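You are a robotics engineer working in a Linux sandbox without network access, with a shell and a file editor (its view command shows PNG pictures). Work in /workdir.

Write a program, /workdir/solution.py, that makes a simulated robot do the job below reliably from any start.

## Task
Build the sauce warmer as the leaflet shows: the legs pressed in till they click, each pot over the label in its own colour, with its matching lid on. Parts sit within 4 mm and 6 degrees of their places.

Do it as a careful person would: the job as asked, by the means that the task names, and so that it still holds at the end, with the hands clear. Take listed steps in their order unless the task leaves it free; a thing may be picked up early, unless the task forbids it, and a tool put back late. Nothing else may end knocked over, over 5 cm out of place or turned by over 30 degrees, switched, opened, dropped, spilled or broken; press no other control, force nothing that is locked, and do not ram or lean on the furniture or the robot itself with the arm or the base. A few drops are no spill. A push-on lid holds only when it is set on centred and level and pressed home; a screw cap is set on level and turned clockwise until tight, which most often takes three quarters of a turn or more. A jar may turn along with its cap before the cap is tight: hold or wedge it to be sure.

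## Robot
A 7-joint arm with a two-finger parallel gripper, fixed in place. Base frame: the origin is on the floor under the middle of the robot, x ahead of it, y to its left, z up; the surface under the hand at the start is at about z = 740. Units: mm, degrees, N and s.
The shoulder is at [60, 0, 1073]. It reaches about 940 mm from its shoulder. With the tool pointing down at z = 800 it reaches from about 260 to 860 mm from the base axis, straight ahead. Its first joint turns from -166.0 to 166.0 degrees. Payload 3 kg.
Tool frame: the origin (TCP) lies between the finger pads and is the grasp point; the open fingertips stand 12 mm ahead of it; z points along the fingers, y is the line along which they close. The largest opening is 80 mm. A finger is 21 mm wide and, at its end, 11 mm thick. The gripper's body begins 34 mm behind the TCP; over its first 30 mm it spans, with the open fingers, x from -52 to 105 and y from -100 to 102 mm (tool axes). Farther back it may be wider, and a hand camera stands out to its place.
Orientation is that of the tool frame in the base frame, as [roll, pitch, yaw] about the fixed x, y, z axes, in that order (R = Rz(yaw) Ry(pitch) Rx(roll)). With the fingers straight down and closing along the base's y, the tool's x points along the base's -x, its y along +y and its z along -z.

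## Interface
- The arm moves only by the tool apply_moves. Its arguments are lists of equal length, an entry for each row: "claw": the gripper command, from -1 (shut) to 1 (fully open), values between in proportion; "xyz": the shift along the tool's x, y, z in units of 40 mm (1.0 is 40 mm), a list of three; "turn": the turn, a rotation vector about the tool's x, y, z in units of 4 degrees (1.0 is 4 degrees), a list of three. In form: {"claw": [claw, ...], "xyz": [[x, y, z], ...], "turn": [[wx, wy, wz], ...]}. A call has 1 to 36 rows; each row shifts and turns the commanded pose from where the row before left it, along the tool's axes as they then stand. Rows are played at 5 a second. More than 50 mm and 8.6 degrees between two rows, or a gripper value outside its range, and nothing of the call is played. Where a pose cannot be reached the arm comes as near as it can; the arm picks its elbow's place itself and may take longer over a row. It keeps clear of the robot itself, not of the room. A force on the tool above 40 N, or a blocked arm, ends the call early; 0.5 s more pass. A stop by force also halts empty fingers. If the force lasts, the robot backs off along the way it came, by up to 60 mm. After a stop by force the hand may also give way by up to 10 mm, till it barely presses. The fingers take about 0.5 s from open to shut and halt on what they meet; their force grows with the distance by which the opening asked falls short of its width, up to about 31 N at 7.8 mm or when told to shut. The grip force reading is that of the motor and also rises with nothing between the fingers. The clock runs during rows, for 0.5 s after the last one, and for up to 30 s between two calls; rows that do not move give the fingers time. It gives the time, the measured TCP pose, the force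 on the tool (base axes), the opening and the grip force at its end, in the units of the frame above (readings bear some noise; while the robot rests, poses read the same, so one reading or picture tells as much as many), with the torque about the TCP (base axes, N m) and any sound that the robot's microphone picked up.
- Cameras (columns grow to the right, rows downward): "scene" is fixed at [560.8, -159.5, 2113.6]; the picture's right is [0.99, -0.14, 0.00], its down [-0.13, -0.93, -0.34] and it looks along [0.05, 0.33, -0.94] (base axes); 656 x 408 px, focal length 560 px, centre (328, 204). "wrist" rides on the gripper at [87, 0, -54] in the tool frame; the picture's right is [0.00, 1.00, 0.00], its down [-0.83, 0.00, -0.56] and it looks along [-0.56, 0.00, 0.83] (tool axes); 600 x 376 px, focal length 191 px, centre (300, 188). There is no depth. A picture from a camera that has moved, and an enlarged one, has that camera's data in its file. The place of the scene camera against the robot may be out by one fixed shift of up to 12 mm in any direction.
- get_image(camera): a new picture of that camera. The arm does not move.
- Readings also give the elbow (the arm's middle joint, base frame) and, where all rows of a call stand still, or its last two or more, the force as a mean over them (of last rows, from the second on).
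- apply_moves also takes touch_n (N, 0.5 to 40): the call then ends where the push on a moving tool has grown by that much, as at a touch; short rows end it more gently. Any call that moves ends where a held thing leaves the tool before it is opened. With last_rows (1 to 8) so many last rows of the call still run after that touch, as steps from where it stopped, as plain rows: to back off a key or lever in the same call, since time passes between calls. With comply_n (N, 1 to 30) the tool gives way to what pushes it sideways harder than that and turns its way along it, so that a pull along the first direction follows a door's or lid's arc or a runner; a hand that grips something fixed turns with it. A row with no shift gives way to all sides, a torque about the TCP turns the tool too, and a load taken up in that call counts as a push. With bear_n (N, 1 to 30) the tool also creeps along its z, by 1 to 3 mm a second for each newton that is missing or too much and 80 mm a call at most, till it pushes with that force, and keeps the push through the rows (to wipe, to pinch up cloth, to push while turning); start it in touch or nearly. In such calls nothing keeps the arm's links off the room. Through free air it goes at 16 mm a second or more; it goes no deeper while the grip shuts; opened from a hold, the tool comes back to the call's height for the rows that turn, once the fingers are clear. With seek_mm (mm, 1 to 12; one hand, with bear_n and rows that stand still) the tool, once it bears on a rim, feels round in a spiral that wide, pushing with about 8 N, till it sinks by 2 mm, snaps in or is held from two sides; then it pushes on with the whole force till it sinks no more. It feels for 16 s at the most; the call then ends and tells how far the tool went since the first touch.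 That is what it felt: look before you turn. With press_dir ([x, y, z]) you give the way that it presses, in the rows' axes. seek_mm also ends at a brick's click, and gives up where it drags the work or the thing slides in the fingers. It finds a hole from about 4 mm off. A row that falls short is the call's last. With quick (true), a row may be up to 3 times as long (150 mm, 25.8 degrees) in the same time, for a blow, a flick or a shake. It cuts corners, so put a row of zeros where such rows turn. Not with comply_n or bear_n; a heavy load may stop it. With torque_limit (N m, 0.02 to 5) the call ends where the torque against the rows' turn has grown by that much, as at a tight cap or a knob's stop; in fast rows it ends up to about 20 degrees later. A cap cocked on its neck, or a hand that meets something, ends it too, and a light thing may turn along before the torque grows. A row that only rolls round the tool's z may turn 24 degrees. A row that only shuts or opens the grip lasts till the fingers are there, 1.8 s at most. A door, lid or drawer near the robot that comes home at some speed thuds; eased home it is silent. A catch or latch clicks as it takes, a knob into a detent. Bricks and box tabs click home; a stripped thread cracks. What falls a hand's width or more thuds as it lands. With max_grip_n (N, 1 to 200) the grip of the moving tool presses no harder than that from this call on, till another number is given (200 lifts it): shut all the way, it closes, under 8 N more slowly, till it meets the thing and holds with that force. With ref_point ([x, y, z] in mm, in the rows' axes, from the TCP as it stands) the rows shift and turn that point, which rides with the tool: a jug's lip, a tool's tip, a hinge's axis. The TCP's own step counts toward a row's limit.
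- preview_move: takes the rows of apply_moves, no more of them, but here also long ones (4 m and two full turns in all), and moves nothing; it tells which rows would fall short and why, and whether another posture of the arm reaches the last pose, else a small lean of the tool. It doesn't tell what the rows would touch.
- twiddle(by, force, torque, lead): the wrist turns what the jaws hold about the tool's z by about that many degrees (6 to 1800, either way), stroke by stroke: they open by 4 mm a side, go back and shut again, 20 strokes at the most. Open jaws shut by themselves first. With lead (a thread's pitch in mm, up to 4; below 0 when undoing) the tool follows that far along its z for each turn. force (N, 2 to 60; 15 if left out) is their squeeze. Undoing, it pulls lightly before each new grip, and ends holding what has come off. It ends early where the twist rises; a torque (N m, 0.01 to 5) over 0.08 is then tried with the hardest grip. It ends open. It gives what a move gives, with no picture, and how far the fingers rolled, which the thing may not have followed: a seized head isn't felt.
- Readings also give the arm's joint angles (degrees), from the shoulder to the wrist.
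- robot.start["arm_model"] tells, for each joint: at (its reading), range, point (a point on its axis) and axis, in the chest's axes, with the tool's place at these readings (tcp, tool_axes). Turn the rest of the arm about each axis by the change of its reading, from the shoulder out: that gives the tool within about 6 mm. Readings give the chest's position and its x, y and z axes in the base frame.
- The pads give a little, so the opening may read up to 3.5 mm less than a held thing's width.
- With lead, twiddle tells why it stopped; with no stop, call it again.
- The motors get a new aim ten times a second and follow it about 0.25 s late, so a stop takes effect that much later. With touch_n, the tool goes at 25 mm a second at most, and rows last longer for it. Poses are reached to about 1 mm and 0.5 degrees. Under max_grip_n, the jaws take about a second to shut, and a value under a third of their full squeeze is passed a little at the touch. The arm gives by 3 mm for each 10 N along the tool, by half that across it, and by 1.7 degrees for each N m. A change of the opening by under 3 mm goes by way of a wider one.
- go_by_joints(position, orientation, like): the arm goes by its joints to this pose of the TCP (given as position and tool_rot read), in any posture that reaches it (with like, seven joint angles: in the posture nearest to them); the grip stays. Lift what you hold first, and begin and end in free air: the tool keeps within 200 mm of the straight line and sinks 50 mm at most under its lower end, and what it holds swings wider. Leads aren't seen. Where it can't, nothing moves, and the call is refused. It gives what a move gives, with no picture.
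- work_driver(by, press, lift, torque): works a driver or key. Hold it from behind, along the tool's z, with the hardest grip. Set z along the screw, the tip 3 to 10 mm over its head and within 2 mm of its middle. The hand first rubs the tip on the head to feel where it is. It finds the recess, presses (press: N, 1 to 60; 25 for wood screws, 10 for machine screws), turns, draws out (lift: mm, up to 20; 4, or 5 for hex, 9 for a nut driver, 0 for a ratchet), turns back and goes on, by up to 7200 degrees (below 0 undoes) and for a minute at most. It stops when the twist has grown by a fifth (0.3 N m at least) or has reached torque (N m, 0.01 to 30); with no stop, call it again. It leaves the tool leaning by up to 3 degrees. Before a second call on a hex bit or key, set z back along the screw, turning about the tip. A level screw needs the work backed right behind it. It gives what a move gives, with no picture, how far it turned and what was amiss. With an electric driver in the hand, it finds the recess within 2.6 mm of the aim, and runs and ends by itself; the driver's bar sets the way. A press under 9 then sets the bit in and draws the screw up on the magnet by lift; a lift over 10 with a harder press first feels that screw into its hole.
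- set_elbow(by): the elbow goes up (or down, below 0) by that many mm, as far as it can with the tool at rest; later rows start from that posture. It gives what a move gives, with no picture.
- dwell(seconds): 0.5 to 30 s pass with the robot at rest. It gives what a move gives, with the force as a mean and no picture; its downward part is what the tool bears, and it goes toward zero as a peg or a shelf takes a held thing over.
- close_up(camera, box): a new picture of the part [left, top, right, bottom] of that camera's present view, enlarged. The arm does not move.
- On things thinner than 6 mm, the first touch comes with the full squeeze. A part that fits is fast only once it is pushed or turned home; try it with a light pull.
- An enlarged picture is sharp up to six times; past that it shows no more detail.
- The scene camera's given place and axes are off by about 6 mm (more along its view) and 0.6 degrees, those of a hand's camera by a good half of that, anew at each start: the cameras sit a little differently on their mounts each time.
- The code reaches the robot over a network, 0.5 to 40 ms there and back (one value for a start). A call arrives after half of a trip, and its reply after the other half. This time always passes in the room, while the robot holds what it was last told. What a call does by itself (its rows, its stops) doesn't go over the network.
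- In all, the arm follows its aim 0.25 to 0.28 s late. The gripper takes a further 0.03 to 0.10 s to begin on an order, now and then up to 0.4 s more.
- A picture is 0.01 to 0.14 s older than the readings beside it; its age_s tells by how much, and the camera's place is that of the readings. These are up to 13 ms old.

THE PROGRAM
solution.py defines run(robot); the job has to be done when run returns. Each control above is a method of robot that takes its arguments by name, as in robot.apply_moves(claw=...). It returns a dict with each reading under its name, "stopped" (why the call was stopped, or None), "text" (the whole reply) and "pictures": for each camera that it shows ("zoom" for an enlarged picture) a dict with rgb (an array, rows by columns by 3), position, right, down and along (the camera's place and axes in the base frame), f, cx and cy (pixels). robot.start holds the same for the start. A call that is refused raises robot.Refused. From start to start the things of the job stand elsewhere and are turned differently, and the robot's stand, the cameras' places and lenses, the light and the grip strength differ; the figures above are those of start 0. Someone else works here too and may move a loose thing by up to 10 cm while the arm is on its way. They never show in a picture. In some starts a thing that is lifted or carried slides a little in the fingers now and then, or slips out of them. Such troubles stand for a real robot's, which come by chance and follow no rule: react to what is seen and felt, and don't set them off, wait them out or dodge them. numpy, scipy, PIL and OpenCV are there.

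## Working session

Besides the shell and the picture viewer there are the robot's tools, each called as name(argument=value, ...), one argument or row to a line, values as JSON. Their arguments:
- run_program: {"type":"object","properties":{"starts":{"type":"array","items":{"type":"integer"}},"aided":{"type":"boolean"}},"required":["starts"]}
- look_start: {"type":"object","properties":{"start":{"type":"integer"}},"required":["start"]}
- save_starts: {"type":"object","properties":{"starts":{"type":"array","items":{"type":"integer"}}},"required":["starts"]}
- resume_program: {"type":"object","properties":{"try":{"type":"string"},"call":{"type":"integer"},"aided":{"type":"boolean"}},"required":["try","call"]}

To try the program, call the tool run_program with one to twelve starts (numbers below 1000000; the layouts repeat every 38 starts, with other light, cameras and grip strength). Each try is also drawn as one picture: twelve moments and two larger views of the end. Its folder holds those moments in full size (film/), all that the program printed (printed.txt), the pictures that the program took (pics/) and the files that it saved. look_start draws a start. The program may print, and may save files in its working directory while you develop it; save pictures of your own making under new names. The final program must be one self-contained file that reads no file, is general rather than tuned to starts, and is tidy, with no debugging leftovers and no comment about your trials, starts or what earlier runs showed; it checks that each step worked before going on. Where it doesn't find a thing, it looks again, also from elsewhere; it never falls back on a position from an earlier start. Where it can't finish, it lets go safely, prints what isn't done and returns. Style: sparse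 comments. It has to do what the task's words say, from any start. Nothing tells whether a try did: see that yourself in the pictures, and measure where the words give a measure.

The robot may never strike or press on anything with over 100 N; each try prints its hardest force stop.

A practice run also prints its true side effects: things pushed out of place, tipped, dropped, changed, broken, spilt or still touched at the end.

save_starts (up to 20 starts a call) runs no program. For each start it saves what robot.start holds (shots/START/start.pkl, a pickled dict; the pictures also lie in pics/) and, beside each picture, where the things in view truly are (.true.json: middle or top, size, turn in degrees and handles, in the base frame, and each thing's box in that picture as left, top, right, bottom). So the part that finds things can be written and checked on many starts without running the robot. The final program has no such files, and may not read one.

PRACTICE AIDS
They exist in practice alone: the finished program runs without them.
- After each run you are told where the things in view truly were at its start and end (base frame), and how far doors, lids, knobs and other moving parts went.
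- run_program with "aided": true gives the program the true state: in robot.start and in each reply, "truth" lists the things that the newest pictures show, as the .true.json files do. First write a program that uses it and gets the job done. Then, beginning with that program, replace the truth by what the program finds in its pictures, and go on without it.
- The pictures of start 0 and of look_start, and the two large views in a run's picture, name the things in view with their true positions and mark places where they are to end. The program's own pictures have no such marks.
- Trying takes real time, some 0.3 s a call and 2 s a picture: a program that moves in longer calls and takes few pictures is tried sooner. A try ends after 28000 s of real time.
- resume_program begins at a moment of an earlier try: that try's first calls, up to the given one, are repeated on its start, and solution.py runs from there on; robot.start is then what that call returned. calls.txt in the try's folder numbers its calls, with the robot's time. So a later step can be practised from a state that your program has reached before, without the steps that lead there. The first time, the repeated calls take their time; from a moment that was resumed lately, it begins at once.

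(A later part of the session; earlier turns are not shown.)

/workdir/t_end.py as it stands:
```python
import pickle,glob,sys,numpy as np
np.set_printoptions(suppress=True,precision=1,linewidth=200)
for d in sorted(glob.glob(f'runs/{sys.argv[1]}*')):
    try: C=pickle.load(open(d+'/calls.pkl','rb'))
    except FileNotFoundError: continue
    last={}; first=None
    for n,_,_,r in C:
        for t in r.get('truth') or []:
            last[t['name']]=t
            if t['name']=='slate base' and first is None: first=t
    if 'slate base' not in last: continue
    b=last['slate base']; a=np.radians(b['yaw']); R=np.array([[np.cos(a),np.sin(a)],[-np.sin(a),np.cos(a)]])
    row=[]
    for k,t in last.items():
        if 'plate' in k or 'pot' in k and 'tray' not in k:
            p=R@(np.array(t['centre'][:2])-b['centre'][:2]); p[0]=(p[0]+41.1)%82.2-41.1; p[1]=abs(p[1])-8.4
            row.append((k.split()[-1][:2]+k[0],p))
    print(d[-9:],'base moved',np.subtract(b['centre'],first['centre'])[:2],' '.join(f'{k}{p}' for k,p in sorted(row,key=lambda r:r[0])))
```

```bash
cd /workdir; python3 t_end.py 050
```

```text
_start212 base moved [-1.  0.] lib[1.  0.1] lip[ 0.6 -0.1] lir[ 0.9 -0.6] plw[0.1 0.5] pob[1.  0.1] pop[ 1.  -1.4] por[1.3 0.3]
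_start213 base moved [0. 0.] lib[-0.1  0.8] lip[0.7 1.4] lir[-0.2 -0.5] plw[-0.1  0.8] pob[0.6 0.1] pop[0.7 1.4] por[-0.2 -0.5]
_start214 base moved [0. 0.] lib[ 0.4 -0.6] lip[-1.8  0.1] lir[-0.9 -0.7] plw[-1.   0.8] pob[0.4 0.8] pop[-1.1 -0.6] por[-0.9 -0.7]
_start215 base moved [0. 0.] lib[-0.2  0.2] lip[ 0.4 -0. ] lir[-1. -1.] plw[0.6 0.8] pob[-0.2  0.2] pop[-1.   0.2] por[-0.2 -0.4]
_start216 base moved [0. 0.] lib[-1.4 -0.5] lip[-1.4 -0.2] lir[-0.4 -0.6] plw[-0.6  0.6] pob[-0.4 -0.3] pop[-0.4 -0.1] por[-0.4 -0.6]
_start217 base moved [0. 0.] lib[ 0.5 -2. ] lip[ 1.  -1.2] lir[ 0.6 -0.6] plw[1.1 0.1] pob[ 1.2 -1.3] pop[1.  0.2] por[1.2 0.1]
_start218 base moved [-1.  0.] lib[0.5 1.5] lip[0.5 1.4] lir[-0.2  0.9] plw[0.5 1.5] pob[-0.2  0.8] pop[1.1 0.7] por[0.5 0.1]
_start219 base moved [-1.  1.] lib[1.3 0.1] lip[-1.8  1.5] lir[0.7 0.8] plw[-0.1  0.1] pob[0.5 0.8] pop[-1.   0.8] por[-0.   1.5]
PIVOT WORKS (x_piv.py, run 025): vertical hand, TCP at s=90..94 from foot, z=floor+13.3, max_grip_n=1 (6 rows), arc radius s-4 about foot, ends 6-8deg from upright; then max_grip_n=200. Leg 0.75N. Leg tray is loose (can be dragged). Fit on wood only 0.47-0.59, z biased.
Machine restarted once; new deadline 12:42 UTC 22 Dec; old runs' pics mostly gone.
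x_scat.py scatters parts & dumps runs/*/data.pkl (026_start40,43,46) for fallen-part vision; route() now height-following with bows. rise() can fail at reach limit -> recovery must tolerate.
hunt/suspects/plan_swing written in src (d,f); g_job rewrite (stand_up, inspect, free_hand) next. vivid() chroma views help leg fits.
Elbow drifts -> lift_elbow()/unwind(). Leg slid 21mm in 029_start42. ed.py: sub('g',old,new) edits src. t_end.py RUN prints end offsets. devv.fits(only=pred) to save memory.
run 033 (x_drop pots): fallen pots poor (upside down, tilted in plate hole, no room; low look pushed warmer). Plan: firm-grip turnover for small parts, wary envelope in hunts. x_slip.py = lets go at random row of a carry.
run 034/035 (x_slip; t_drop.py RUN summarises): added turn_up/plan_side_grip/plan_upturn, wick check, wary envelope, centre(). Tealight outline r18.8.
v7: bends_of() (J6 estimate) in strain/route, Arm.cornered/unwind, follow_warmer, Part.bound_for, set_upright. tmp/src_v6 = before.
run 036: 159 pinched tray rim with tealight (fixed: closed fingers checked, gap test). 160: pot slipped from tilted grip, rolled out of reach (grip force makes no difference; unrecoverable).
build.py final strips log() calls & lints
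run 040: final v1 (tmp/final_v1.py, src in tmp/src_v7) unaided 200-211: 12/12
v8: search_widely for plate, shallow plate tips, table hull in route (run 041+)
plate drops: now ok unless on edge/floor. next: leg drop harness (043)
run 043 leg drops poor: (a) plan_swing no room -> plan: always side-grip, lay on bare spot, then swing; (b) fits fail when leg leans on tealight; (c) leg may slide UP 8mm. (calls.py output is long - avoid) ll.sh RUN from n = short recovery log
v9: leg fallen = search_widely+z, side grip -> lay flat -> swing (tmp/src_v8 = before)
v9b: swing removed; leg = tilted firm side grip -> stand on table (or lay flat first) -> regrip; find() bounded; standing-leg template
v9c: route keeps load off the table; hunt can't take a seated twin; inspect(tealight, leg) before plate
```

```bash
cd /workdir; cat src/g_job.py src/e_arm.py
```

```text
# ---------------------------------------------------------------- the job

STEPS = [(kind, k) for kind, n in (("tealight", 3), ("leg", 4), ("plate", 1), ("pot", 3), ("lid", 3)) for k in range(n)]
ENTRY = {"tealight": 6, "leg": 14, "plate": 12, "pot": 38, "lid": 7}
HELD_OUTLINES = dict(OUTLINES, leg=np.vstack([LEG_TOP, circle(5.9, 0.3, side=1, n=48)]),
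                     tealight=np.vstack([OUTLINES["tealight"], circle(18.5, 0.2, side=1)]))
HELD_DOUBTS = {"leg": (0, 0.6, 1.5, 0.4, 1.5, 0), "plate": (2, 2, 2, 1.5, 1.5, 0.8)}
FEELS = [(0, 0)] * 3 + [(r * np.cos(a), r * np.sin(a)) for r, n in ((1.3, 6), (2.5, 10)) for a in np.arange(n) * 2 * np.pi / n]
SLIDES = grid(range(-6, 28, 3), (0,))
SWINGS = grid(range(-4, 25, 4), range(-30, 31, 5))
HOVER, AWKWARD = 32.0, 9.0


class Job(Scout):
    def __init__(self, robot):
        super().__init__(robot)
        self.grip = self.subject = None

    # ------------------------------------------------------------ handling

    def holding(self):
        return self.load is not None and abs(self.arm.gap - self.grip.width) < 3.5

    def feel_load(self):
        if not self.holding():
            raise Setback(f"the {self.load.name} isn't held any more")

    def check_hold(self, guesses=SLIDES):
        """Measures how the load sits between the fingers; each guess is a slide and a swing in the grip."""
        arm, part = self.arm, self.load
        self.feel_load()
        if part.kind != "leg":
            guesses = guesses[(guesses[:, 0] >= 0) & (guesses[:, 0] < 16)]
        outline, expected = HELD_OUTLINES[part.kind], arm.tool @ self.held
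        pivot = inverse(self.held)[:3, 3] - (0, 0, 5)
        starts = [expected @ pose(*pivot) @ pitched(swing) @ pose(*-pivot) @ pose(z=-slide) for slide, swing in guesses]
        view = arm.look([apply(T, outline[:, :3]) for T in starts], 8, part.kind == "leg")
        if part.kind == "leg" and part.bound_for is not None:
            view.hide(apply(part.bound_for, circle(7.5, ENTRY["leg"], n=12)[:, :3]))
        spread = np.array(HELD_DOUBTS.get(part.kind, (0.5, 0.3, 1, 0, 1.5, 0)))
        fits = [fit_about(pivot, [view], outline, T, spread, 2.5, (2, 1.5, 1.2, 1, 1)) for T in starts]
        T, found = fits[np.argmax([f[1] for f in fits] - abs(guesses) @ (0.004, 0.002))]
        change = inverse(expected) @ T
        log('hold', part.name, found, change[:3, 3], Rotation.from_matrix(change[:3, :3]).as_rotvec(degrees=True))
        held = inverse(arm.tool) @ T
        if found < 0.5:
            if part.kind == "leg" and not guesses[:, 1].any():
                self.check_hold(SWINGS)
            elif part.misses < 2:
                raise Setback(f"the {part.name} sits badly in the fingers")
        elif part.kind == "plate":
            self.held = held
        elif part.kind == "leg" or np.linalg.norm(change[:3, 3]) > 2.2 or lean_of(change) > 4:
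            self.held = pose(held[0, 3], 0, held[2, 3]) @ pitched(np.degrees(np.arctan2(held[0, 2], held[2, 2])))

    def check_support(self, kind, k, slack):
        """Measures what the load is to be set on."""
        if kind == "lid":
            seen = self.pin_down(self.world.seated("pot")[k], 3, slack) is not None
        else:
            seen = self.check_warmer([self.arm.look()], slack)
        if not seen and self.load.misses < (1 if kind == "plate" else 2):
            raise Setback(f"the place for the {self.load.name} isn't where it was")

    def locate(self, part, search):
        off = self.pin_down(part, search)
        if off is None:
            raise Setback(f"the {part.name} isn't where it was")
        return off

    def reach_for(self, part, target, height):
        """Plans a grip and goes to above it."""
        _, grip = plan_grip(part, target, self.world.solids(part))
        if grip is None:
            raise Setback(f"there is no room to grip the {part.name}")
        log('grip', part.name, _, 'tilt', np.degrees(np.arcsin(grip.tool[2, 0])), np.array(wrist_of(grip.tool)[1:]), grip.opening)
        self.arm.claw, self.grip = grip.opening / 40 - 1, grip
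        self.travel(shifted(grip.tool, z=height))
        return grip

    def descend(self, part, goal, height, leeway):
        """Lowers the open fingers round a part, by touch; they may end up to leeway short."""
        arm = self.arm
        part.bad_grips += (goal,)
        arm.settle(shifted(goal, z=height), 0.9, 20)
        for _ in range(3):
            if arm.lower(arm.tool[2, 3] - goal[2, 3], 5, 5):
                if arm.tool[2, 3] > goal[2, 3] + leeway:
                    raise Setback(f"the fingers met something above the {part.name}")
                arm.rise(0.8)
                break
            if abs(arm.tool[2, 3] - goal[2, 3]) < (0.5 if part.kind == "tealight" else 1.5):
                break
        part.bad_grips = part.bad_grips[:-1]

    def pick(self, part, target):
        arm, self.subject = self.arm, part
        search, height = 8, 130 if part.kind == "plate" else 70
        for _ in range(5):
            grip = self.reach_for(part, target, height)
            relative = inverse(part.T) @ grip.tool
            if part.fallen:
                self.turn_up(part, grip)
                search = 16 if part.kind in SMALL else 8
            elif self.locate(part, search) < 2.5 and not part.fallen:
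                break
        else:
            raise Setback(f"the {part.name} doesn't stay put")
        self.descend(part, part.T @ relative, height - 25, max(13 - relative[2, 3], 1.5))
        if part.kind != "leg" and self.locate(part, 4) > 3.5:
            raise Setback(f"the {part.name} has moved")
        arm.open_to(0)
        log('at grip', (inverse(part.T @ relative) @ arm.tool)[:3, 3], 'gap', arm.gap)
        held = inverse(arm.tool) @ part.T
        if part.kind != "plate":
            held[:3, :3] = inverse(grip.local)[:3, :3]
        held[1, 3] = inverse(grip.local)[1, 3]
        self.lift(part, held)

    def lift(self, part, held):
        if not -3.5 < self.arm.gap - self.grip.width < 1.8:
            part.bad_grips += (self.grip.tool,)
            raise Setback(f"the {part.name} wasn't gripped properly")
        self.load, self.held = part, held
        way = 48 * (self.arm.tool @ held)[:3, 2] if part.kind == "leg" and not part.fallen else (0, 0, 35)
        self.arm.move([shifted(self.arm.aim, *way)], 12, 1)
        self.feel_load()

    def turn_up(self, part, grip):
        """Carries a fallen part to a bare place and sets it upright there."""
        arm, spot = self.arm, self.free_spot(part)
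        if spot is None:
            raise Setback(f"there is no room to turn the {part.name} up")
        self.descend(part, grip.tool, 45, 2.5)
        arm.open_to(0)
        log('side grip', (inverse(grip.tool) @ arm.tool)[:3, 3], 'gap', arm.gap)
        self.lift(part, inverse(arm.tool) @ part.T)
        self.set_upright(spot)

    def set_upright(self, spot):
        arm, part = self.arm, self.load
        setting = self.held, self.grip.width + 14, spot, self.world.solids(part)
        goal = plan_leg_upturn(*setting) if part.kind == "leg" else plan_upturn(part, *setting)
        if goal is None:
            raise Setback(f"there is no room to set the {part.name} down")
        self.travel(shifted(goal, z=40))
        arm.settle(shifted(goal, z=12), 2)
        arm.lower(16, 4, 2)
        log('turned up', lean_of(arm.tool @ self.held), (arm.tool - goal)[:3, 3], spot[:3, 3])
        T, part.bound_for = arm.tool @ self.held, spot
        self.let_go(T if part.kind == "leg" and lean_of(T) > 35 else spot)

    def bring(self, target, height):
        """Carries the load to above a place; returns the turn about the vertical that it is to have there."""
        part = self.load
        for spare in (0, 3):
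            place = shifted(target, z=spare)
            cost, tool = best_pose(place, inverse(self.held), turns_of(part.kind), self.grip.width + 10,
                                   self.world.solids(part), wrist_of(self.arm.tool)[2])
            if np.isfinite(cost):
                self.travel(shifted(tool, z=height - spare))
                return inverse(place) @ tool @ self.held
        raise Setback(f"there is no room to set the {part.name} down")

    def hover(self, place, height, guesses=SLIDES):
        """Holds the load above a place, and measures its hold until that agrees."""
        for _ in range(3):
            before = self.held
            self.arm.move([shifted(place @ inverse(before), z=height)], 10, 1)
            self.check_hold(guesses)
            if np.linalg.norm((self.held - before)[:3, 3]) < 4:
                break

    def let_go(self, T):
        part = self.load
        self.arm.open_to(self.grip.width + 14)
        part.T, self.load = T, None
        self.arm.rise(130 if part.kind == "plate" else 70, 15, 2)

    def set_in(self, goal):
        """Lowers the load by touch and presses it; returns whether it went home. A leg has to click."""
        arm, kind, clicks = self.arm, self.load.kind, self.arm.clicks
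        touched = arm.lower(arm.aim[2, 3] - goal[2, 3] + 9, 6, 2.5)
        log('set', self.load.name, touched, (arm.tool - goal)[:3, 3], arm.clicks > clicks)
        self.feel_load()
        home = touched and arm.tool[2, 3] - goal[2, 3] < 2.5
        if kind == "lid" and home or kind == "leg" and touched and arm.clicks == clicks:
            arm.lower(20, 12, 1.5)
            log('pressed', self.load.name, (arm.tool - goal)[:3, 3], arm.clicks > clicks)
        return arm.clicks > clicks if kind == "leg" else home

    def centre(self, goal):
        """Eases the load back within the play that its seat leaves."""
        arm = self.arm
        if apart(arm.tool, goal) > 1.0:
            arm.play(path(arm.aim, shifted(arm.aim, *(goal - arm.tool)[:2, 3], 0.5), 1.0), touch_n=4)
            log('centred', self.load.name, (arm.tool - goal)[:3, 3])

    def insert(self, k):
        """Sets the load into its seat, feeling round for it if it lands on the rim."""
        arm, world, part = self.arm, self.world, self.load
        kind, entry = part.kind, ENTRY[part.kind]
        part.bound_for = world.seat(kind, k)
        turn = self.bring(world.seat(kind, k), entry + HOVER)
        for n, offset in enumerate(FEELS):
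            if n in (0, 2, 9) or kind == "leg":
                self.hover(world.seat(kind, k) @ turn, entry + HOVER, SWINGS if kind == "leg" and n % 5 == 3 else SLIDES)
                self.check_support(kind, k, 1.0 * (n == 0))
            goal = world.seat(kind, k) @ turn @ inverse(self.held)
            arm.settle(shifted(goal, *offset, entry + 4))
            log('above', n, (arm.tool - goal)[:3, 3])
            if self.set_in(goal):
                break
            early = arm.tool[2, 3] - goal[2, 3] - entry
            arm.rise(max(4 - early, entry + 4 if kind == "leg" else 4), 6)
            if kind == "leg" and early > 2:
                self.held = self.held @ pose(z=-early)
        else:
            raise Setback(f"the {part.name} doesn't go in")
        if kind != "leg":
            self.centre(shifted(goal, *offset))
        self.let_go(world.seat(kind, k) @ turn)
        if min(self.locate(part, 4), apart(part.T, world.seat(kind, k, measured=False))) > 3.2 or part.fallen:
            raise Setback(f"the {part.name} doesn't sit in its place")
        part.seat, self.blanks = k, []

    def put_down(self, spot):
        """Sets the load on a bare place, or a leg into the rack."""
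        arm, is_leg = self.arm, self.load.kind == "leg"
        height = HOVER + (18 if is_leg else 4)
        turn = self.bring(spot, height)
        for offset in FEELS[2:9] if is_leg else FEELS[:1]:
            self.hover(spot @ turn, height)
            goal = spot @ turn @ inverse(self.held)
            arm.settle(shifted(goal, *offset, 22))
            if arm.lower(34, 5, 2.5) and arm.tool[2, 3] < goal[2, 3] + 13:
                return self.let_go(spot @ pose(*(inverse(spot) @ arm.tool @ self.held)[:2, 3]))
            arm.rise(20)
        raise Setback(f"the {self.load.name} found no footing")

    # ------------------------------------------------------------ making room

    def free_spot(self, part):
        """The nearest bare place from which the part is easy to take, even beside the finished warmer."""
        world, chart = self.world, self.chart
        solids = world.solids(part, finished=True)
        spots = chart.xy[::7, ::7][chart.response([("wood", TABLE, annulus(0, 50), 1.0)], 0)[::7, ::7] > 0.85]
        spots = np.vstack([spots] + [apply(tray, grid((-60, 0, 60), (-100, -50, 0, 50, 100), (0,)))[:, :2] for tray in world.trays])
        room = np.min([distance(np.insert(spots, 2, TABLE, 1), thing) for thing in solids], 0)
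        reach = np.linalg.norm(spots - SHOULDER[:2], axis=1)
        cost = np.linalg.norm(spots - part.T[:2, 3], axis=1) + 6 * np.maximum(90 - room, 0)
        cost += 3 * np.maximum(abs(reach - 500) - 150, 0) + 3 * brink(world.table, spots)
        roomy = room > (70 if part.kind == "leg" else 42)
        for xy in spots[roomy][np.argsort(cost[roomy])][:25]:
            spot = pose(*xy, world.floor(pose(*xy)))
            there = lying_legs(spot) if part.kind == "leg" else [Part(part.kind, "", spot)]
            if any(plan_grip(p, None, solids)[0] < 2 for p in there) and plan_grip(part, spot, world.solids(part))[1]:
                return spot
        return None

    def set_aside(self, part):
        spot = self.free_spot(part)
        log('aside', part.name, part.T[:2, 3], None if spot is None else spot[:3, 3])
        if spot is not None:
            self.pick(part, spot)
            self.put_down(spot)

    def clear_round_warmer(self):
        """Moves the pots and lids that the finished warmer would leave no room to take."""
        world = self.world
        for part in world.loose("pot", "lid"):
            later = plan_grip(part, None, world.solids(part, finished=True))[0]
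            if later > 4 and plan_grip(part, None, world.solids(part))[0] < later - 2.5:
                self.set_aside(part)

    def make_room(self, part, cost):
        """Moves the part to a handier place, or the neighbour that is in the way, if that helps."""
        world = self.world
        options = [(plan_grip(part, None, world.solids(part))[0], part)] if part.kind in SMALL else []
        for other in world.loose(*SMALL):
            if other is not part and apart(other.T, part.T) < 220:
                taking = plan_grip(other, None, world.solids(other))[0]
                options.append((max(taking, plan_grip(part, None, world.solids(part, other))[0]) + 1, other))
        easier, chosen = min(options, key=lambda o: o[0], default=(np.inf, None))
        if easier < cost - 3:
            self.set_aside(chosen)

    # ------------------------------------------------------------ the leaflet's steps

    def remaining(self):
        return [(kind, k) for kind, k in STEPS if k not in self.world.seated(kind)]

    def colour_for(self, kind, k):
        return self.world.labels[k] if kind in ("pot", "lid") else ""

    def choose(self, kind, k):
        world = self.world
        parts = [p for p in world.loose(kind) if p.colour == self.colour_for(kind, k)]
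        if not parts:
            raise Setback(f"no {Part(kind, self.colour_for(kind, k)).name} was found")
        options = [(plan_grip(p, world.seat(kind, k), world.solids(p))[0], p) for p in parts]
        astray = [(cost, p) for cost, p in options if cost < AWKWARD and (p.fallen or world.floor(p.T) > TRAY_FLOOR)]
        return min(astray or options, key=lambda o: o[0])

    def do_step(self, kind, k):
        if kind in ("leg", "plate") and k == 0:
            self.clear_round_warmer()
        if kind == "plate":
            self.inspect("tealight", "leg")
        cost, part = self.choose(kind, k)
        for _ in range(2):
            if cost > AWKWARD:
                self.make_room(part, cost)
                cost, part = self.choose(kind, k)
        self.pick(part, self.world.seat(kind, k))
        self.insert(k)

    def inspect(self, *kinds):
        """Checks from several sides that the parts of these kinds still sit in their places."""
        world = self.world
        views = self.look_round(world.seat("lid", 1), PART_LOOKS, grid((-135, 135), (-45, 45), (0, -80 * ("leg" in kinds))), 12)
        if not self.check_warmer(views):
            raise Setback("the warmer isn't where it was")
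        for kind in kinds:
            for k, part in world.seated(kind).items():
                seat = world.seat(kind, k, measured=False)
                T, found = fit_about((0, 0, 10), views, OUTLINES[kind], seat, np.array([3, 3, 1.5, 2, 2, 0]), 4)
                log('inspect', part.name, found, (T - seat)[:3, 3], lean_of(T))
                if found < 0.35 or apart(T, seat) > 5 or T[2, 3] > seat[2, 3] + 3.5 or lean_of(T) > 6:
                    self.subject, part.seat = part, None
                    raise Setback(f"the {part.name} doesn't sit in its place")

    # ------------------------------------------------------------ getting over setbacks

    def resting_place(self, part):
        if part.kind in SMALL or part.fallen:
            spot = self.free_spot(part)
            return pose(*part.T[:2, 3], self.world.floor(part.T)) if spot is None else spot
        if part.T is not None:
            return part.T
        places = [self.world.rack @ pose(x, 0, -18) for x in RACK_PLACES]
        return max(places, key=lambda T: min((apart(T, leg.T) for leg in self.world.loose("leg")), default=0))

    def free_hand(self):
        """Sets down what is still held, and lifts the open hand clear."""
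        arm = self.arm
        arm.play([arm.aim])
        for _ in range(2):
            if self.holding():
                with suppress(Setback):
                    arm.unwind()
                    arm.rise(40, 12)
                    (self.set_upright if self.load.fallen else self.put_down)(self.resting_place(self.load))
        if self.holding():
            arm.lower(400, 5, 5)
        self.load = None
        if self.grip is not None:
            arm.open_to(max(self.grip.opening, arm.gap))
        arm.play(path(arm.aim, shifted(arm.aim, z=max(950 - arm.aim[2, 3], 20)), 18))
        arm.claw = 1.0

    def build(self):
        for _ in range(14):
            try:
                self.survey()
                while self.remaining():
                    self.do_step(*self.remaining()[0])
                self.inspect("lid")
                with suppress(Setback):
                    self.arm.rise(80)
                return True
            except Setback as setback:
                print("Setback:", setback)
                log("SETBACK", setback)
                self.free_hand()
                part, self.subject = self.subject, None
                if part is not None and part.seat is None:
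                    part.T, part.misses = None, part.misses + 1
        return False


def run(robot):
    job = Job(robot)
    if job.build():
        print("Done.")
    else:
        missing = [f"{Part(kind, job.colour_for(kind, k)).name} {k + 1}" for kind, k in job.remaining()]
        print("Not done:", ", ".join(missing) or "the last check")


# ---------------------------------------------------------------- the arm

class Setback(Exception):
    """A step that didn't work and may be tried again after a new look."""


class Arm:
    def __init__(self, robot):
        self.robot, self.eye, self.clicks, self.cornered = robot, Eye(), 0, False
        self.read(robot.start)
        self.aim, self.claw = self.tool.copy(), 1.0
        picture = robot.start["pictures"]["wrist"]
        self.size = np.array(np.shape(picture["rgb"])[1::-1])
        self.lens = View(picture, self.eye, self.tool, self.gap)

    def read(self, reply):
        self.tool = pose(*reply["position"])
        self.tool[:3, :3] = Rotation.from_euler("xyz", reply["tool_rot"], degrees=True).as_matrix()
        self.gap, self.swivel = reply["finger_gap"], abs(reply["joint angles"][2])
        self.clicks += "snap" in str(reply.get("heard"))

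    def play(self, poses, **options):
        """Runs through the poses; returns why it ended early, or None."""
        for first in range(0, len(poses), 36):
            chunk = poses[first:first + 36]
            steps = [inverse(A) @ B for A, B in zip([self.aim] + chunk, chunk)]
            try:
                reply = self.robot.apply_moves(
                    claw=[self.claw] * len(steps), xyz=[(s[:3, 3] / 40).tolist() for s in steps],
                    turn=[(Rotation.from_matrix(s[:3, :3]).as_rotvec(degrees=True) / 4).tolist() for s in steps], **options)
            except self.robot.Refused as refusal:
                return f"refused: {refusal}"
            self.read(reply)
            self.aim = chunk[-1]
            missed = np.linalg.norm(self.aim[:3, 3] - self.tool[:3, 3]) > 15 or turn_between(self.aim, self.tool) > 5
            if reply["stopped"] or missed:
                self.aim, self.cornered = self.tool.copy(), not reply["stopped"]
                return reply["stopped"] or "the pose wasn't reached"
        return None

    def move(self, corners, step=40.0, rest=0, **options):
        poses = [T for A, B in zip([self.aim] + corners, corners) if not np.allclose(A, B) for T in path(A, B, step)]
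        stop = self.play(poses + [corners[-1]] * rest, **options)
        if stop:
            raise Setback(f"a move ended early ({stop})")

    def lift_elbow(self):
        """The elbow wanders sideways as the arm works; this brings it back up."""
        if 12 < self.swivel < 85:
            self.read(self.robot.set_elbow(by=200))

    def unwind(self):
        """Rises and takes the plain posture again, if the arm has worked itself into an awkward one."""
        if self.cornered or self.swivel > 60:
            self.play(path(self.aim, shifted(self.aim, z=max(1050 - self.aim[2, 3], 1)), 20))
            facing = azimuth(self.tool[:3, 3])
            goal = apply(pose(*SHOULDER[:2], 1090, facing), (np.clip(apart(self.tool, pose(*SHOULDER)), 440, 600), 0, 0))
            with suppress(self.robot.Refused):
                self.read(self.robot.go_by_joints(position=goal.tolist(), orientation=[180.0, 0.0, wrap(facing + 180)],
                                                  like=[facing, 0, 0, 120, 0, 60, 0]))
            self.aim, self.cornered = self.tool.copy(), False

    def rise(self, height, step=20.0, rest=0):
        self.move([shifted(self.aim, z=height)], step, rest)

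    def open_to(self, gap, force=200):
        self.claw = float(np.clip(gap / 40 - 1, -1, 1))
        self.play([self.aim] * (3 if force > 30 else 7), max_grip_n=force)

    def settle(self, goal, within=0.6, step=10.0):
        """Goes to a pose and takes out what the arm misses it by."""
        for gain in (0.7, 0.5, 0.4):
            self.move([goal], step, 1)
            self.aim = between(self.aim, self.tool, gain)
            if apart(goal, self.tool) < within and abs(goal[2, 3] - self.tool[2, 3]) < 1.2 and turn_between(goal, self.tool) < 0.7:
                break

    def lower(self, depth, touch, step):
        """Goes straight down; returns whether it touched something on the way."""
        return self.play(path(self.aim, shifted(self.aim, z=-depth), step), touch_n=touch) is not None

    def look(self, points=None, margin=0.0, past_fingers=False):
        """A wrist picture, enlarged on these points if there are any."""
        if points is None:
            picture = self.robot.get_image(camera="wrist")["pictures"]["wrist"]
        else:
            corners = (np.reshape(points, (-1, 1, 3)) + grid(*[(-margin, margin)] * 3)).reshape(-1, 3)
            uv = np.clip(self.lens.project(apply(self.lens.tool @ inverse(self.tool), corners)), 0, self.size)
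            half = np.clip((np.ptp(uv, axis=0) / self.size).max(), 1 / 6, 0.98) * self.size / 2
            middle = np.clip((uv.min(0) + uv.max(0)) / 2, half, self.size - half)
            box = [int(v) for v in np.r_[middle - half, middle + half]]
            picture = self.robot.close_up(camera="wrist", box=box)["pictures"]["zoom"]
        return View(picture, self.eye, self.tool, 80 if past_fingers else self.gap)
```

```bash
cd /workdir; cat src/f_scout.py; cat build.py
```

```text
# ---------------------------------------------------------------- finding things

SWEEPS = ([(35, 440, 0), (0, 440, 0), (-35, 440, 0), (-25, 650, 0), (0, 650, 0), (25, 650, 0)],
          [(48, 560, 80), (12, 540, 80), (-18, 540, -70), (-48, 560, -70)])
WARMER_LOOKS = ((0, 258, 0), (-85, 168, 0), (0, 128, 0), (90, 168, 0), (175, 178, 0), (175, 138, 20))
PART_LOOKS = ((-75, 125, 0), (0, 125, 0), (75, 125, 0))
SMALL = ("tealight", "pot", "lid")


def log(*a):
    pass


class Scout:
    """Keeps the picture of the world up to date."""

    def __init__(self, robot):
        self.arm, self.world = Arm(robot), World()
        scene = robot.start["pictures"]["scene"]
        position, along = np.array(scene["position"]), np.array(scene["along"])
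        self.middle = position + along * (TABLE - position[2]) / along[2]
        self.chart = self.first_views = self.load = self.held = None
        self.blanks = []

    def travel(self, goal, rest=2):
        load = None if self.load is None else self.load.beads(self.held)
        berths = [post(p.T, 75, p.solids()[-1][6]) for p in self.world.loose(*SMALL) if p is not self.load]
        solids = np.vstack([self.world.solids(self.load), post(pose(), 2000, TRAY_FLOOR)] + berths)
        self.arm.lift_elbow()
        self.arm.move(route(self.arm.aim, goal, self.arm.gap, solids, load, self.world.table), 35, rest)

    def survey(self):
        """Finds everything, or finds it again; looks from other places too if something is missing."""
        world, views = self.world, []
        self.arm.unwind()
        for sweep in SWEEPS:
            for offset, radius, turn in sweep:
                yaw = azimuth(self.middle) + offset
                self.travel(hand_pose(apply(pose(*SHOULDER[:2], 1090, yaw), (radius, 0, 0)), yaw + turn))
                views.append(self.arm.look())
            if self.first_views is None:
                self.first_views = list(views)
                self.arm.eye.balance(views, self.middle)
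            if world.base is None:
                self.find_base(views)
            elif not self.check_warmer(self.nearest(views, world.base)):
                self.follow_warmer(views)
            if world.base is not None:
                covered = world.covered() if world.seated("plate") else []
                self.chart = Chart([v.without(covered) for v in views], world.base[:2, 3], 660, 3)
                self.find_table()
                self.find_trays(views)
                self.find_parts(views)
                if all(part.T is not None for part in world.parts):
                    return
        if world.base is None:
            raise Setback("the base wasn't found")

    def find_base(self, views):
        world, chart = self.world, Chart(views, self.middle, 640, 5)
        base, score = chart.find(BASE_TEMPLATE, np.arange(0, 360, 8))
        log('base', score)
        if score < 0.4:
            return
        behind = chart.beyond([pose(*SHOULDER)], apart(base, pose(*SHOULDER))) & ~chart.beyond([base], 450)
        leaflet, score = chart.find(LEAFLET_TEMPLATE, azimuth(base[:3, 3]) + np.arange(-160, -19, 4), behind)
        log('leaflet', score, leaflet[:2, 3], yaw_of(leaflet))
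        world.leaflet = leaflet if score > 0.8 else None
        world.base = shifted(base, z=BASE_TOP)
        self.calibrate(self.look_round_warmer())

    def follow_warmer(self, views):
        """Finds the warmer again after it has been moved."""
        world, before = self.world, self.world.base
        template = BASE_TEMPLATE + (RAISED_PLATE_TEMPLATE if world.seated("plate") else [])
        base, score = Chart(views, before[:2, 3], 320, 4).find(template, yaw_of(before) + np.arange(-40, 41, 5))
        log('follow', score, (base - before)[:2, 3], wrap(yaw_of(base) - yaw_of(before)))
        if score > 0.3:
            world.move_warmer(shifted(base, z=BASE_TOP) @ inverse(before))
            if not self.check_warmer(self.look_round_warmer(), 0.0, 10):
                world.move_warmer(before @ inverse(world.base))

    def look_round(self, place, looks, points, margin):
        """Close pictures of a place from several sides."""
        views, facing, solids = [], azimuth(place[:3, 3]), self.world.solids()
        for turn, height, tilt in looks:
            for lift, pull in sorted(grid(*[(0, 30, 60, 100, 150)] * 2), key=sum):
                T = hand_pose(apply(pose(*place[:3, 3], facing), (-pull, 0, height + lift)), facing + turn, tilt)
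                if strain(T) < 3 and clearance(T[None], 80, solids)[0] > 25:
                    self.travel(T)
                    views.append(self.arm.look(apply(place, points), margin))
                    break
        return views

    def look_round_warmer(self):
        return self.look_round(self.world.base, WARMER_LOOKS, grid((-145, 145), (-64, 64), (0,)), 8)

    def calibrate(self, views):
        """Measures the base and the camera's seat together, and reads the labels."""
        world = self.world
        world.base, found = fit(views, base_outline(), world.base, LEVEL, widths=(8, 7, 6, 5, 4, 3, 2, 1.5, 1, 1), calibrate=True)
        log('calibrated', found, self.arm.eye.mount, world.base[:3, 3], yaw_of(world.base))
        if found < 0.6:
            world.base, self.arm.eye.mount = None, np.zeros(6)
            return
        labels = [apply(world.base, np.pad(patch(34, 6, k * PITCH, LABEL_ROW), ((0, 0), (0, 1)))) for k in (-1, 0, 1)]
        shares = {c: [sum(v.share(c, points) or 0 for v in views) for points in labels] for c in COLOURS}
        world.labels = max(permutations(COLOURS), key=lambda order: sum(shares[c][k] for k, c in enumerate(order)))
        log(world.labels)

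    def find_table(self):
        top = cv2.erode((self.chart.layer("wood+green", TABLE) > 0.7).astype(np.uint8), np.ones((9, 9), np.uint8)) > 0
        self.world.table = cv2.convexHull(np.vstack([self.chart.xy[top], self.world.covered()[0][:, :2]]).astype(np.float32))

    def find_trays(self, views):
        world, chart = self.world, Chart(views, self.world.base[:2, 3], 660, 4)
        world.trays = []
        for _ in range(2):
            tray, score = chart.find(TRAY_TEMPLATE, np.arange(0, 180, 6), chart.beyond(world.trays, 230))
            log('tray', score, tray[:2, 3], yaw_of(tray))
            if score > 0.4:
                world.trays.append(tray)
        plate = world.every("plate")[0]
        if plate.seat is not None or plate.misses:
            return
        if not self.confirm(plate, views):
            T, score = chart.find(plate_template(TABLE + 21), np.arange(0, 180, 6))
            plate.T = shifted(T, z=TABLE + 16)
            log('plate', score)
            if score < 0.4 or not self.confirm(plate, views):
                plate.T = None
        if plate.T is not None:
            rack, score = Chart(views, plate.T[:2, 3], 260, 2).find(RACK_TEMPLATE, yaw_of(plate.T) + np.arange(-6, 7, 3))
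            rack, _ = fit(self.nearest(views, rack, 3), RACK_OUTLINE, shifted(rack, z=TABLE + 26), LEVEL, 7)
            log('rack', score, _, (inverse(plate.T) @ rack)[:2, 3])
            if score > 0.4:
                world.rack = rack

    def find_parts(self, views):
        world = self.world
        for part in world.loose(*SMALL):
            if part.fallen or not self.confirm(part, views):
                part.T = None
        for part in world.lost(*SMALL):
            if part.misses < 2:
                part.T = self.seek(part, views)
        spare = self.find_legs(views)
        world.wary = True   # a lost part may be lying on the warmer
        for part in world.lost(*KINDS):
            self.hunt(part, views)
        world.wary = False
        if len(views) > len(SWEEPS[0]):
            for part in world.lost(*SMALL):
                part.T = self.seek(part, views)
            for leg, T in zip(world.lost("leg"), spare):
                leg.T = T
        for pot in world.seated("pot").values():
            bare = all(lid.T is not None and apart(lid.T, pot.T) > 55 for lid in world.every("lid"))
            if bare and not self.confirm(pot, views):
                pot.T = pot.seat = None

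    def find_legs(self, views):
        """Finds the legs that stand in the rack; returns its other places, the likeliest first."""
        world = self.world
        if world.rack is None:
            return []
        places = [world.rack @ pose(x, 0, -18) for x in RACK_PLACES]
        fits = sorted((max(fit(self.nearest(views, T, 3), OUTLINES["leg"], T, *how)[1] for how in ((STANDING / 5,), (LEANING, 1.5))), k)
                      for k, T in enumerate(places))
        log('legs', np.array(fits).ravel())
        for leg in world.every("leg"):
            if leg.seat is None:
                leg.T = places[fits.pop()[1]] if fits[-1][0] > 0.5 else None
        return [places[k] for _, k in fits[::-1]]

    @staticmethod
    def nearest(views, T, n=2):
        views = [v for v in views if v.sees(v.project(T[None, None, :3, 3])).all()]
        return sorted(views, key=lambda v: apart(v.camera(), T))[:n]

    def confirm(self, part, views):
        if part.T is None:
            return False
        T, found = fit(self.nearest(views, part.T), OUTLINES[part.kind], part.T, LEVEL if part.kind == "plate" else STANDING, 4)
        log('confirm', part.name, found, T[:3, 3], (T - part.T)[:2, 3])
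        if found > 0.5:
            part.T = T
        return found > 0.5

    def seek(self, part, views):
        taken = [p.T for p in self.world.parts if p.T is not None]
        best = (0.2, None)
        for _ in range(3):
            T, score = self.chart.find(part_template(part.kind, part.colour, TABLE + 2), allowed=self.chart.beyond(taken, 35))
            taken.append(T)
            if score > 0.3:
                T, found = fit(self.nearest(views, T), OUTLINES[part.kind], shifted(T, z=self.world.floor(T)), STANDING, 4)
                log('   candidate', part.name, score, found, T[:3, 3])
                best = max(best, (score * found * (found > 0.5), T), key=lambda b: b[0])
        log('seek', part.name, best[0], None if best[1] is None else best[1][:3, 3])
        return best[1]

    def suspects(self, part, views):
        """The likeliest places for a part that has fallen, by colour and by what has changed."""
        world, places = self.world, list(self.blanks)
        for view, earlier in zip(views, self.first_views):
            view.compare(earlier)
        known = [p.hull(p.T) for p in world.parts if p.T is not None and p.kind != "plate"]
        views = [v.without(known) for v in views[:len(self.first_views)]]
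        beside = Chart([v.without([] if part.kind == "plate" else world.covered()) for v in views], world.base[:2, 3], 660, 3)
        upon = Chart([v.without(world.holes()) for v in views], world.base[:2, 3], 180, 3)
        levels = [(beside, TABLE + 2), (upon, world.floor(shifted(world.base, z=100)))]
        if part.kind == "plate":
            levels = [(beside, z) for z in (TABLE + 4, BASE_TOP, BASE_TOP + 40)]
        radius = 55 if part.kind in SMALL else 75
        for _ in range(3):
            finds = [(*chart.find(template, yaws, chart.beyond(places, radius) & (chart is beside or world.on_base(chart.xy, 20))), z)
                     for chart, z in levels for template, yaws in stray_templates(part.kind, part.colour, z)]
            T, score, z = max(finds, key=lambda f: f[1])
            log('suspect', part.name, score, T[:2, 3], z)
            if score < (0.6 if part.kind == "plate" else 0.35):
                self.blanks = []
                break
            places.append(T)
            yield shifted(T, z=z)
        if part.bound_for is not None:
            yield part.bound_for

    def fit_fallen(self, part, place, views):
        """Tries each way that the part could rest at this place; returns the best pose and the trust in it."""
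        spec, world, middle = KINDS[part.kind], self.world, (0, 0, KINDS[part.kind].middle)
        if part.kind == "plate":
            T = search_widely(views, OUTLINES["plate"], np.r_[place[:2, 3], TABLE + 55], (40, 40, 50, 35, 25, 90))
            T, found = fit(views, OUTLINES["plate"], T, np.array(spec.doubt), 5)
            log('hunt', part.name, found, T[:3, 3], lean_of(T), yaw_of(T))
            return T, found - 0.1
        floor, level = world.floor(place), place[2, 3]
        places = [pose(*place[:2, 3], z) for z in [floor] + [level] * int(abs(level - floor) > 5)]
        starts, yaws = [shifted(T, z=spec.middle) for T in places], range(0, 360, 24)
        if part.kind == "leg":
            bar = search_widely(views, BAR, np.r_[place[:2, 3], TABLE + 22], (35, 35, 20, 0, 20, 90))
            places, yaws = [pose(*bar[:3, 3], yaw_of(bar)), pose(*place[:2, 3], floor + 3, yaw_of(place))], (0, 180)
        starts += [T @ pose(z=height, yaw=yaw) @ pitched(lean) for T, (lean, height), yaw in product(places, spec.rests, yaws)]
        views = [v.vivid() for v in views]

        def fitted(T, z, search):
            T, found = fit_about(middle, views, ALL_ROUND[part.kind], T, np.array(spec.doubt), search)
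            centre = pose(*apply(T, middle))
            lookalikes = SMALL if lean_of(T) > 35 else (part.kind,)
            if any(p.kind in lookalikes and p.T is not None and p is not part and apart(centre, p.T) < 15 for p in world.parts):
                return 0.0, T, z
            return found - 0.01 * max(abs(centre[2, 3] - z) - 6, 0), T, z

        fits = [fitted(T @ pose(z=-spec.middle), T[2, 3], 13) for T in starts]
        found, T, _ = max((fitted(T, z, 4) for _, T, z in sorted(fits, key=lambda f: -f[0])[:3]), key=lambda f: f[0])
        log('hunt', part.name, found, apply(T, middle), lean_of(T), heading(T))
        return T, found

    def hunt(self, part, views):
        """Looks closely at each likely place for the part, which may be standing, leaning or lying."""
        best = 0.48
        for place in self.suspects(part, views):
            self.blanks.append(place)
            close = self.look_round(place, PART_LOOKS, [(0, 0, 20)], 150 if part.kind == "plate" else 65)
            T, found = self.fit_fallen(part, place, close)
            if found > best:
                best, part.T, part.floor = found, T, self.world.floor(T)
                self.blanks.pop()
            if found > 0.6:
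                break

    def load_hull(self):
        return [] if self.load is None else [self.load.hull(self.arm.tool @ self.held)]

    def pin_down(self, part, search=8, slack=0.0):
        """Measures a part from just above it; returns how far it was from where it was thought to be, or None."""
        outline = OUTLINES[part.kind]
        view = self.arm.look(apply(part.T, outline[:, :3]), search + 4).without(self.load_hull())
        T, found = fit([view], outline, part.T, LEVEL if part.kind == "plate" else STANDING, search)
        if part.kind == "leg" and found < 0.6:
            T, found = max((T, found), fit([view], outline, part.T, LEANING, 1.5), key=lambda f: f[1])
        log('pin', part.name, found, T[:3, 3], (T - part.T)[:2, 3], yaw_of(T))
        if found < 0.4:
            return None
        off = apart(T, part.T)
        if off > slack:
            part.T = T
        if part.kind == "tealight" and part.misses and not view.shows_wick(T):
            part.T = T @ pose(z=16) @ pitched(180)
            part.floor = self.world.floor(T)
        return off

    def check_warmer(self, views, slack=1.0, search=4):
        """Measures the warmer by its uppermost flat part and follows it if it has moved by more than slack."""
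        world = self.world
        plate = world.seated("plate").get(0)
        hulls = [p.hull(p.T) for kind in (("pot", "lid") if plate else ("leg",)) for p in world.seated(kind).values()]
        hulls += self.load_hull()
        if plate:
            before, outline = plate.T, plate_outline(pins=False)
        else:
            before = world.base
            outline = base_outline([k for k in range(4) if k not in world.seated("leg")],
                                   [k for k in range(3) if k not in world.seated("tealight")])
        T, found = fit([v.without(hulls) for v in views], outline, before, LEVEL * (1, 1, 1, 1, 1, 0.3), search)
        log('warmer', found, (T - before)[:2, 3], wrap(yaw_of(T) - yaw_of(before)))
        if found > 0.45 and max(apart(T @ pose(x), before @ pose(x)) for x in (-110, 110)) > slack:
            world.move_warmer(T @ inverse(before))
        return found > 0.45
import glob,sys,ast,re
src=''.join(open(f).read() for f in sorted(glob.glob('/workdir/src/[a-z]_*.py')))
open('/workdir/core.py','w').write(src)
def strip(src):
    drop=set()
    for n in ast.walk(ast.parse(src)):
        if isinstance(n,ast.Expr) and isinstance(n.value,ast.Call) and getattr(n.value.func,'id','')=='log': drop|=set(range(n.lineno,n.end_lineno+1))
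        if isinstance(n,ast.FunctionDef) and n.name=='log': drop|=set(range(n.lineno,n.end_lineno+3))
    out=''.join(l for i,l in enumerate(src.splitlines(True),1) if i not in drop)
    T=ast.parse(out)
    loads=[n.id for n in ast.walk(T) if isinstance(n,ast.Name) and isinstance(n.ctx,ast.Load)]+[n.attr for n in ast.walk(T) if isinstance(n,ast.Attribute) and isinstance(n.ctx,ast.Load)]
    for n in ast.walk(T):
        if isinstance(n,(ast.FunctionDef,ast.ClassDef)) and n.name not in loads and n.name not in('run','__init__'): print('unused def',n.name)
        if isinstance(n,(ast.Import,ast.ImportFrom)):
            for a in n.names:
                if (a.asname or a.name) not in loads: print('unused import',a.name)
        if isinstance(n,ast.FunctionDef):
            L={m.id for m in ast.walk(n) if isinstance(m,ast.Name) and isinstance(m.ctx,ast.Load)}
            for v in {m.id for m in ast.walk(n) if isinstance(m,ast.Name) and isinstance(m.ctx,ast.Store)}|{a.arg for a in n.args.args}:
                if v not in L and v not in('_','self'): print('unused local',n.name,v)
        if isinstance(n,ast.Attribute) and isinstance(n.ctx,ast.Store) and n.attr not in loads: print('unused attr',n.attr)
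    for n in T.body:
        if isinstance(n,ast.Assign):
            for m in ast.walk(n):
                if isinstance(m,ast.Name) and isinstance(m.ctx,ast.Store) and m.id not in loads: print('unused global',m.id)
    for i,l in enumerate(out.splitlines(),1):
        if len(l)>132: print('long',i,len(l))
    return out
if len(sys.argv)>1:
    if sys.argv[1]=='final': open('/workdir/solution.py','w').write(strip(src))
    else: open('/workdir/solution.py','w').write(src+''.join(open(f).read() for f in sys.argv[1:]))
```

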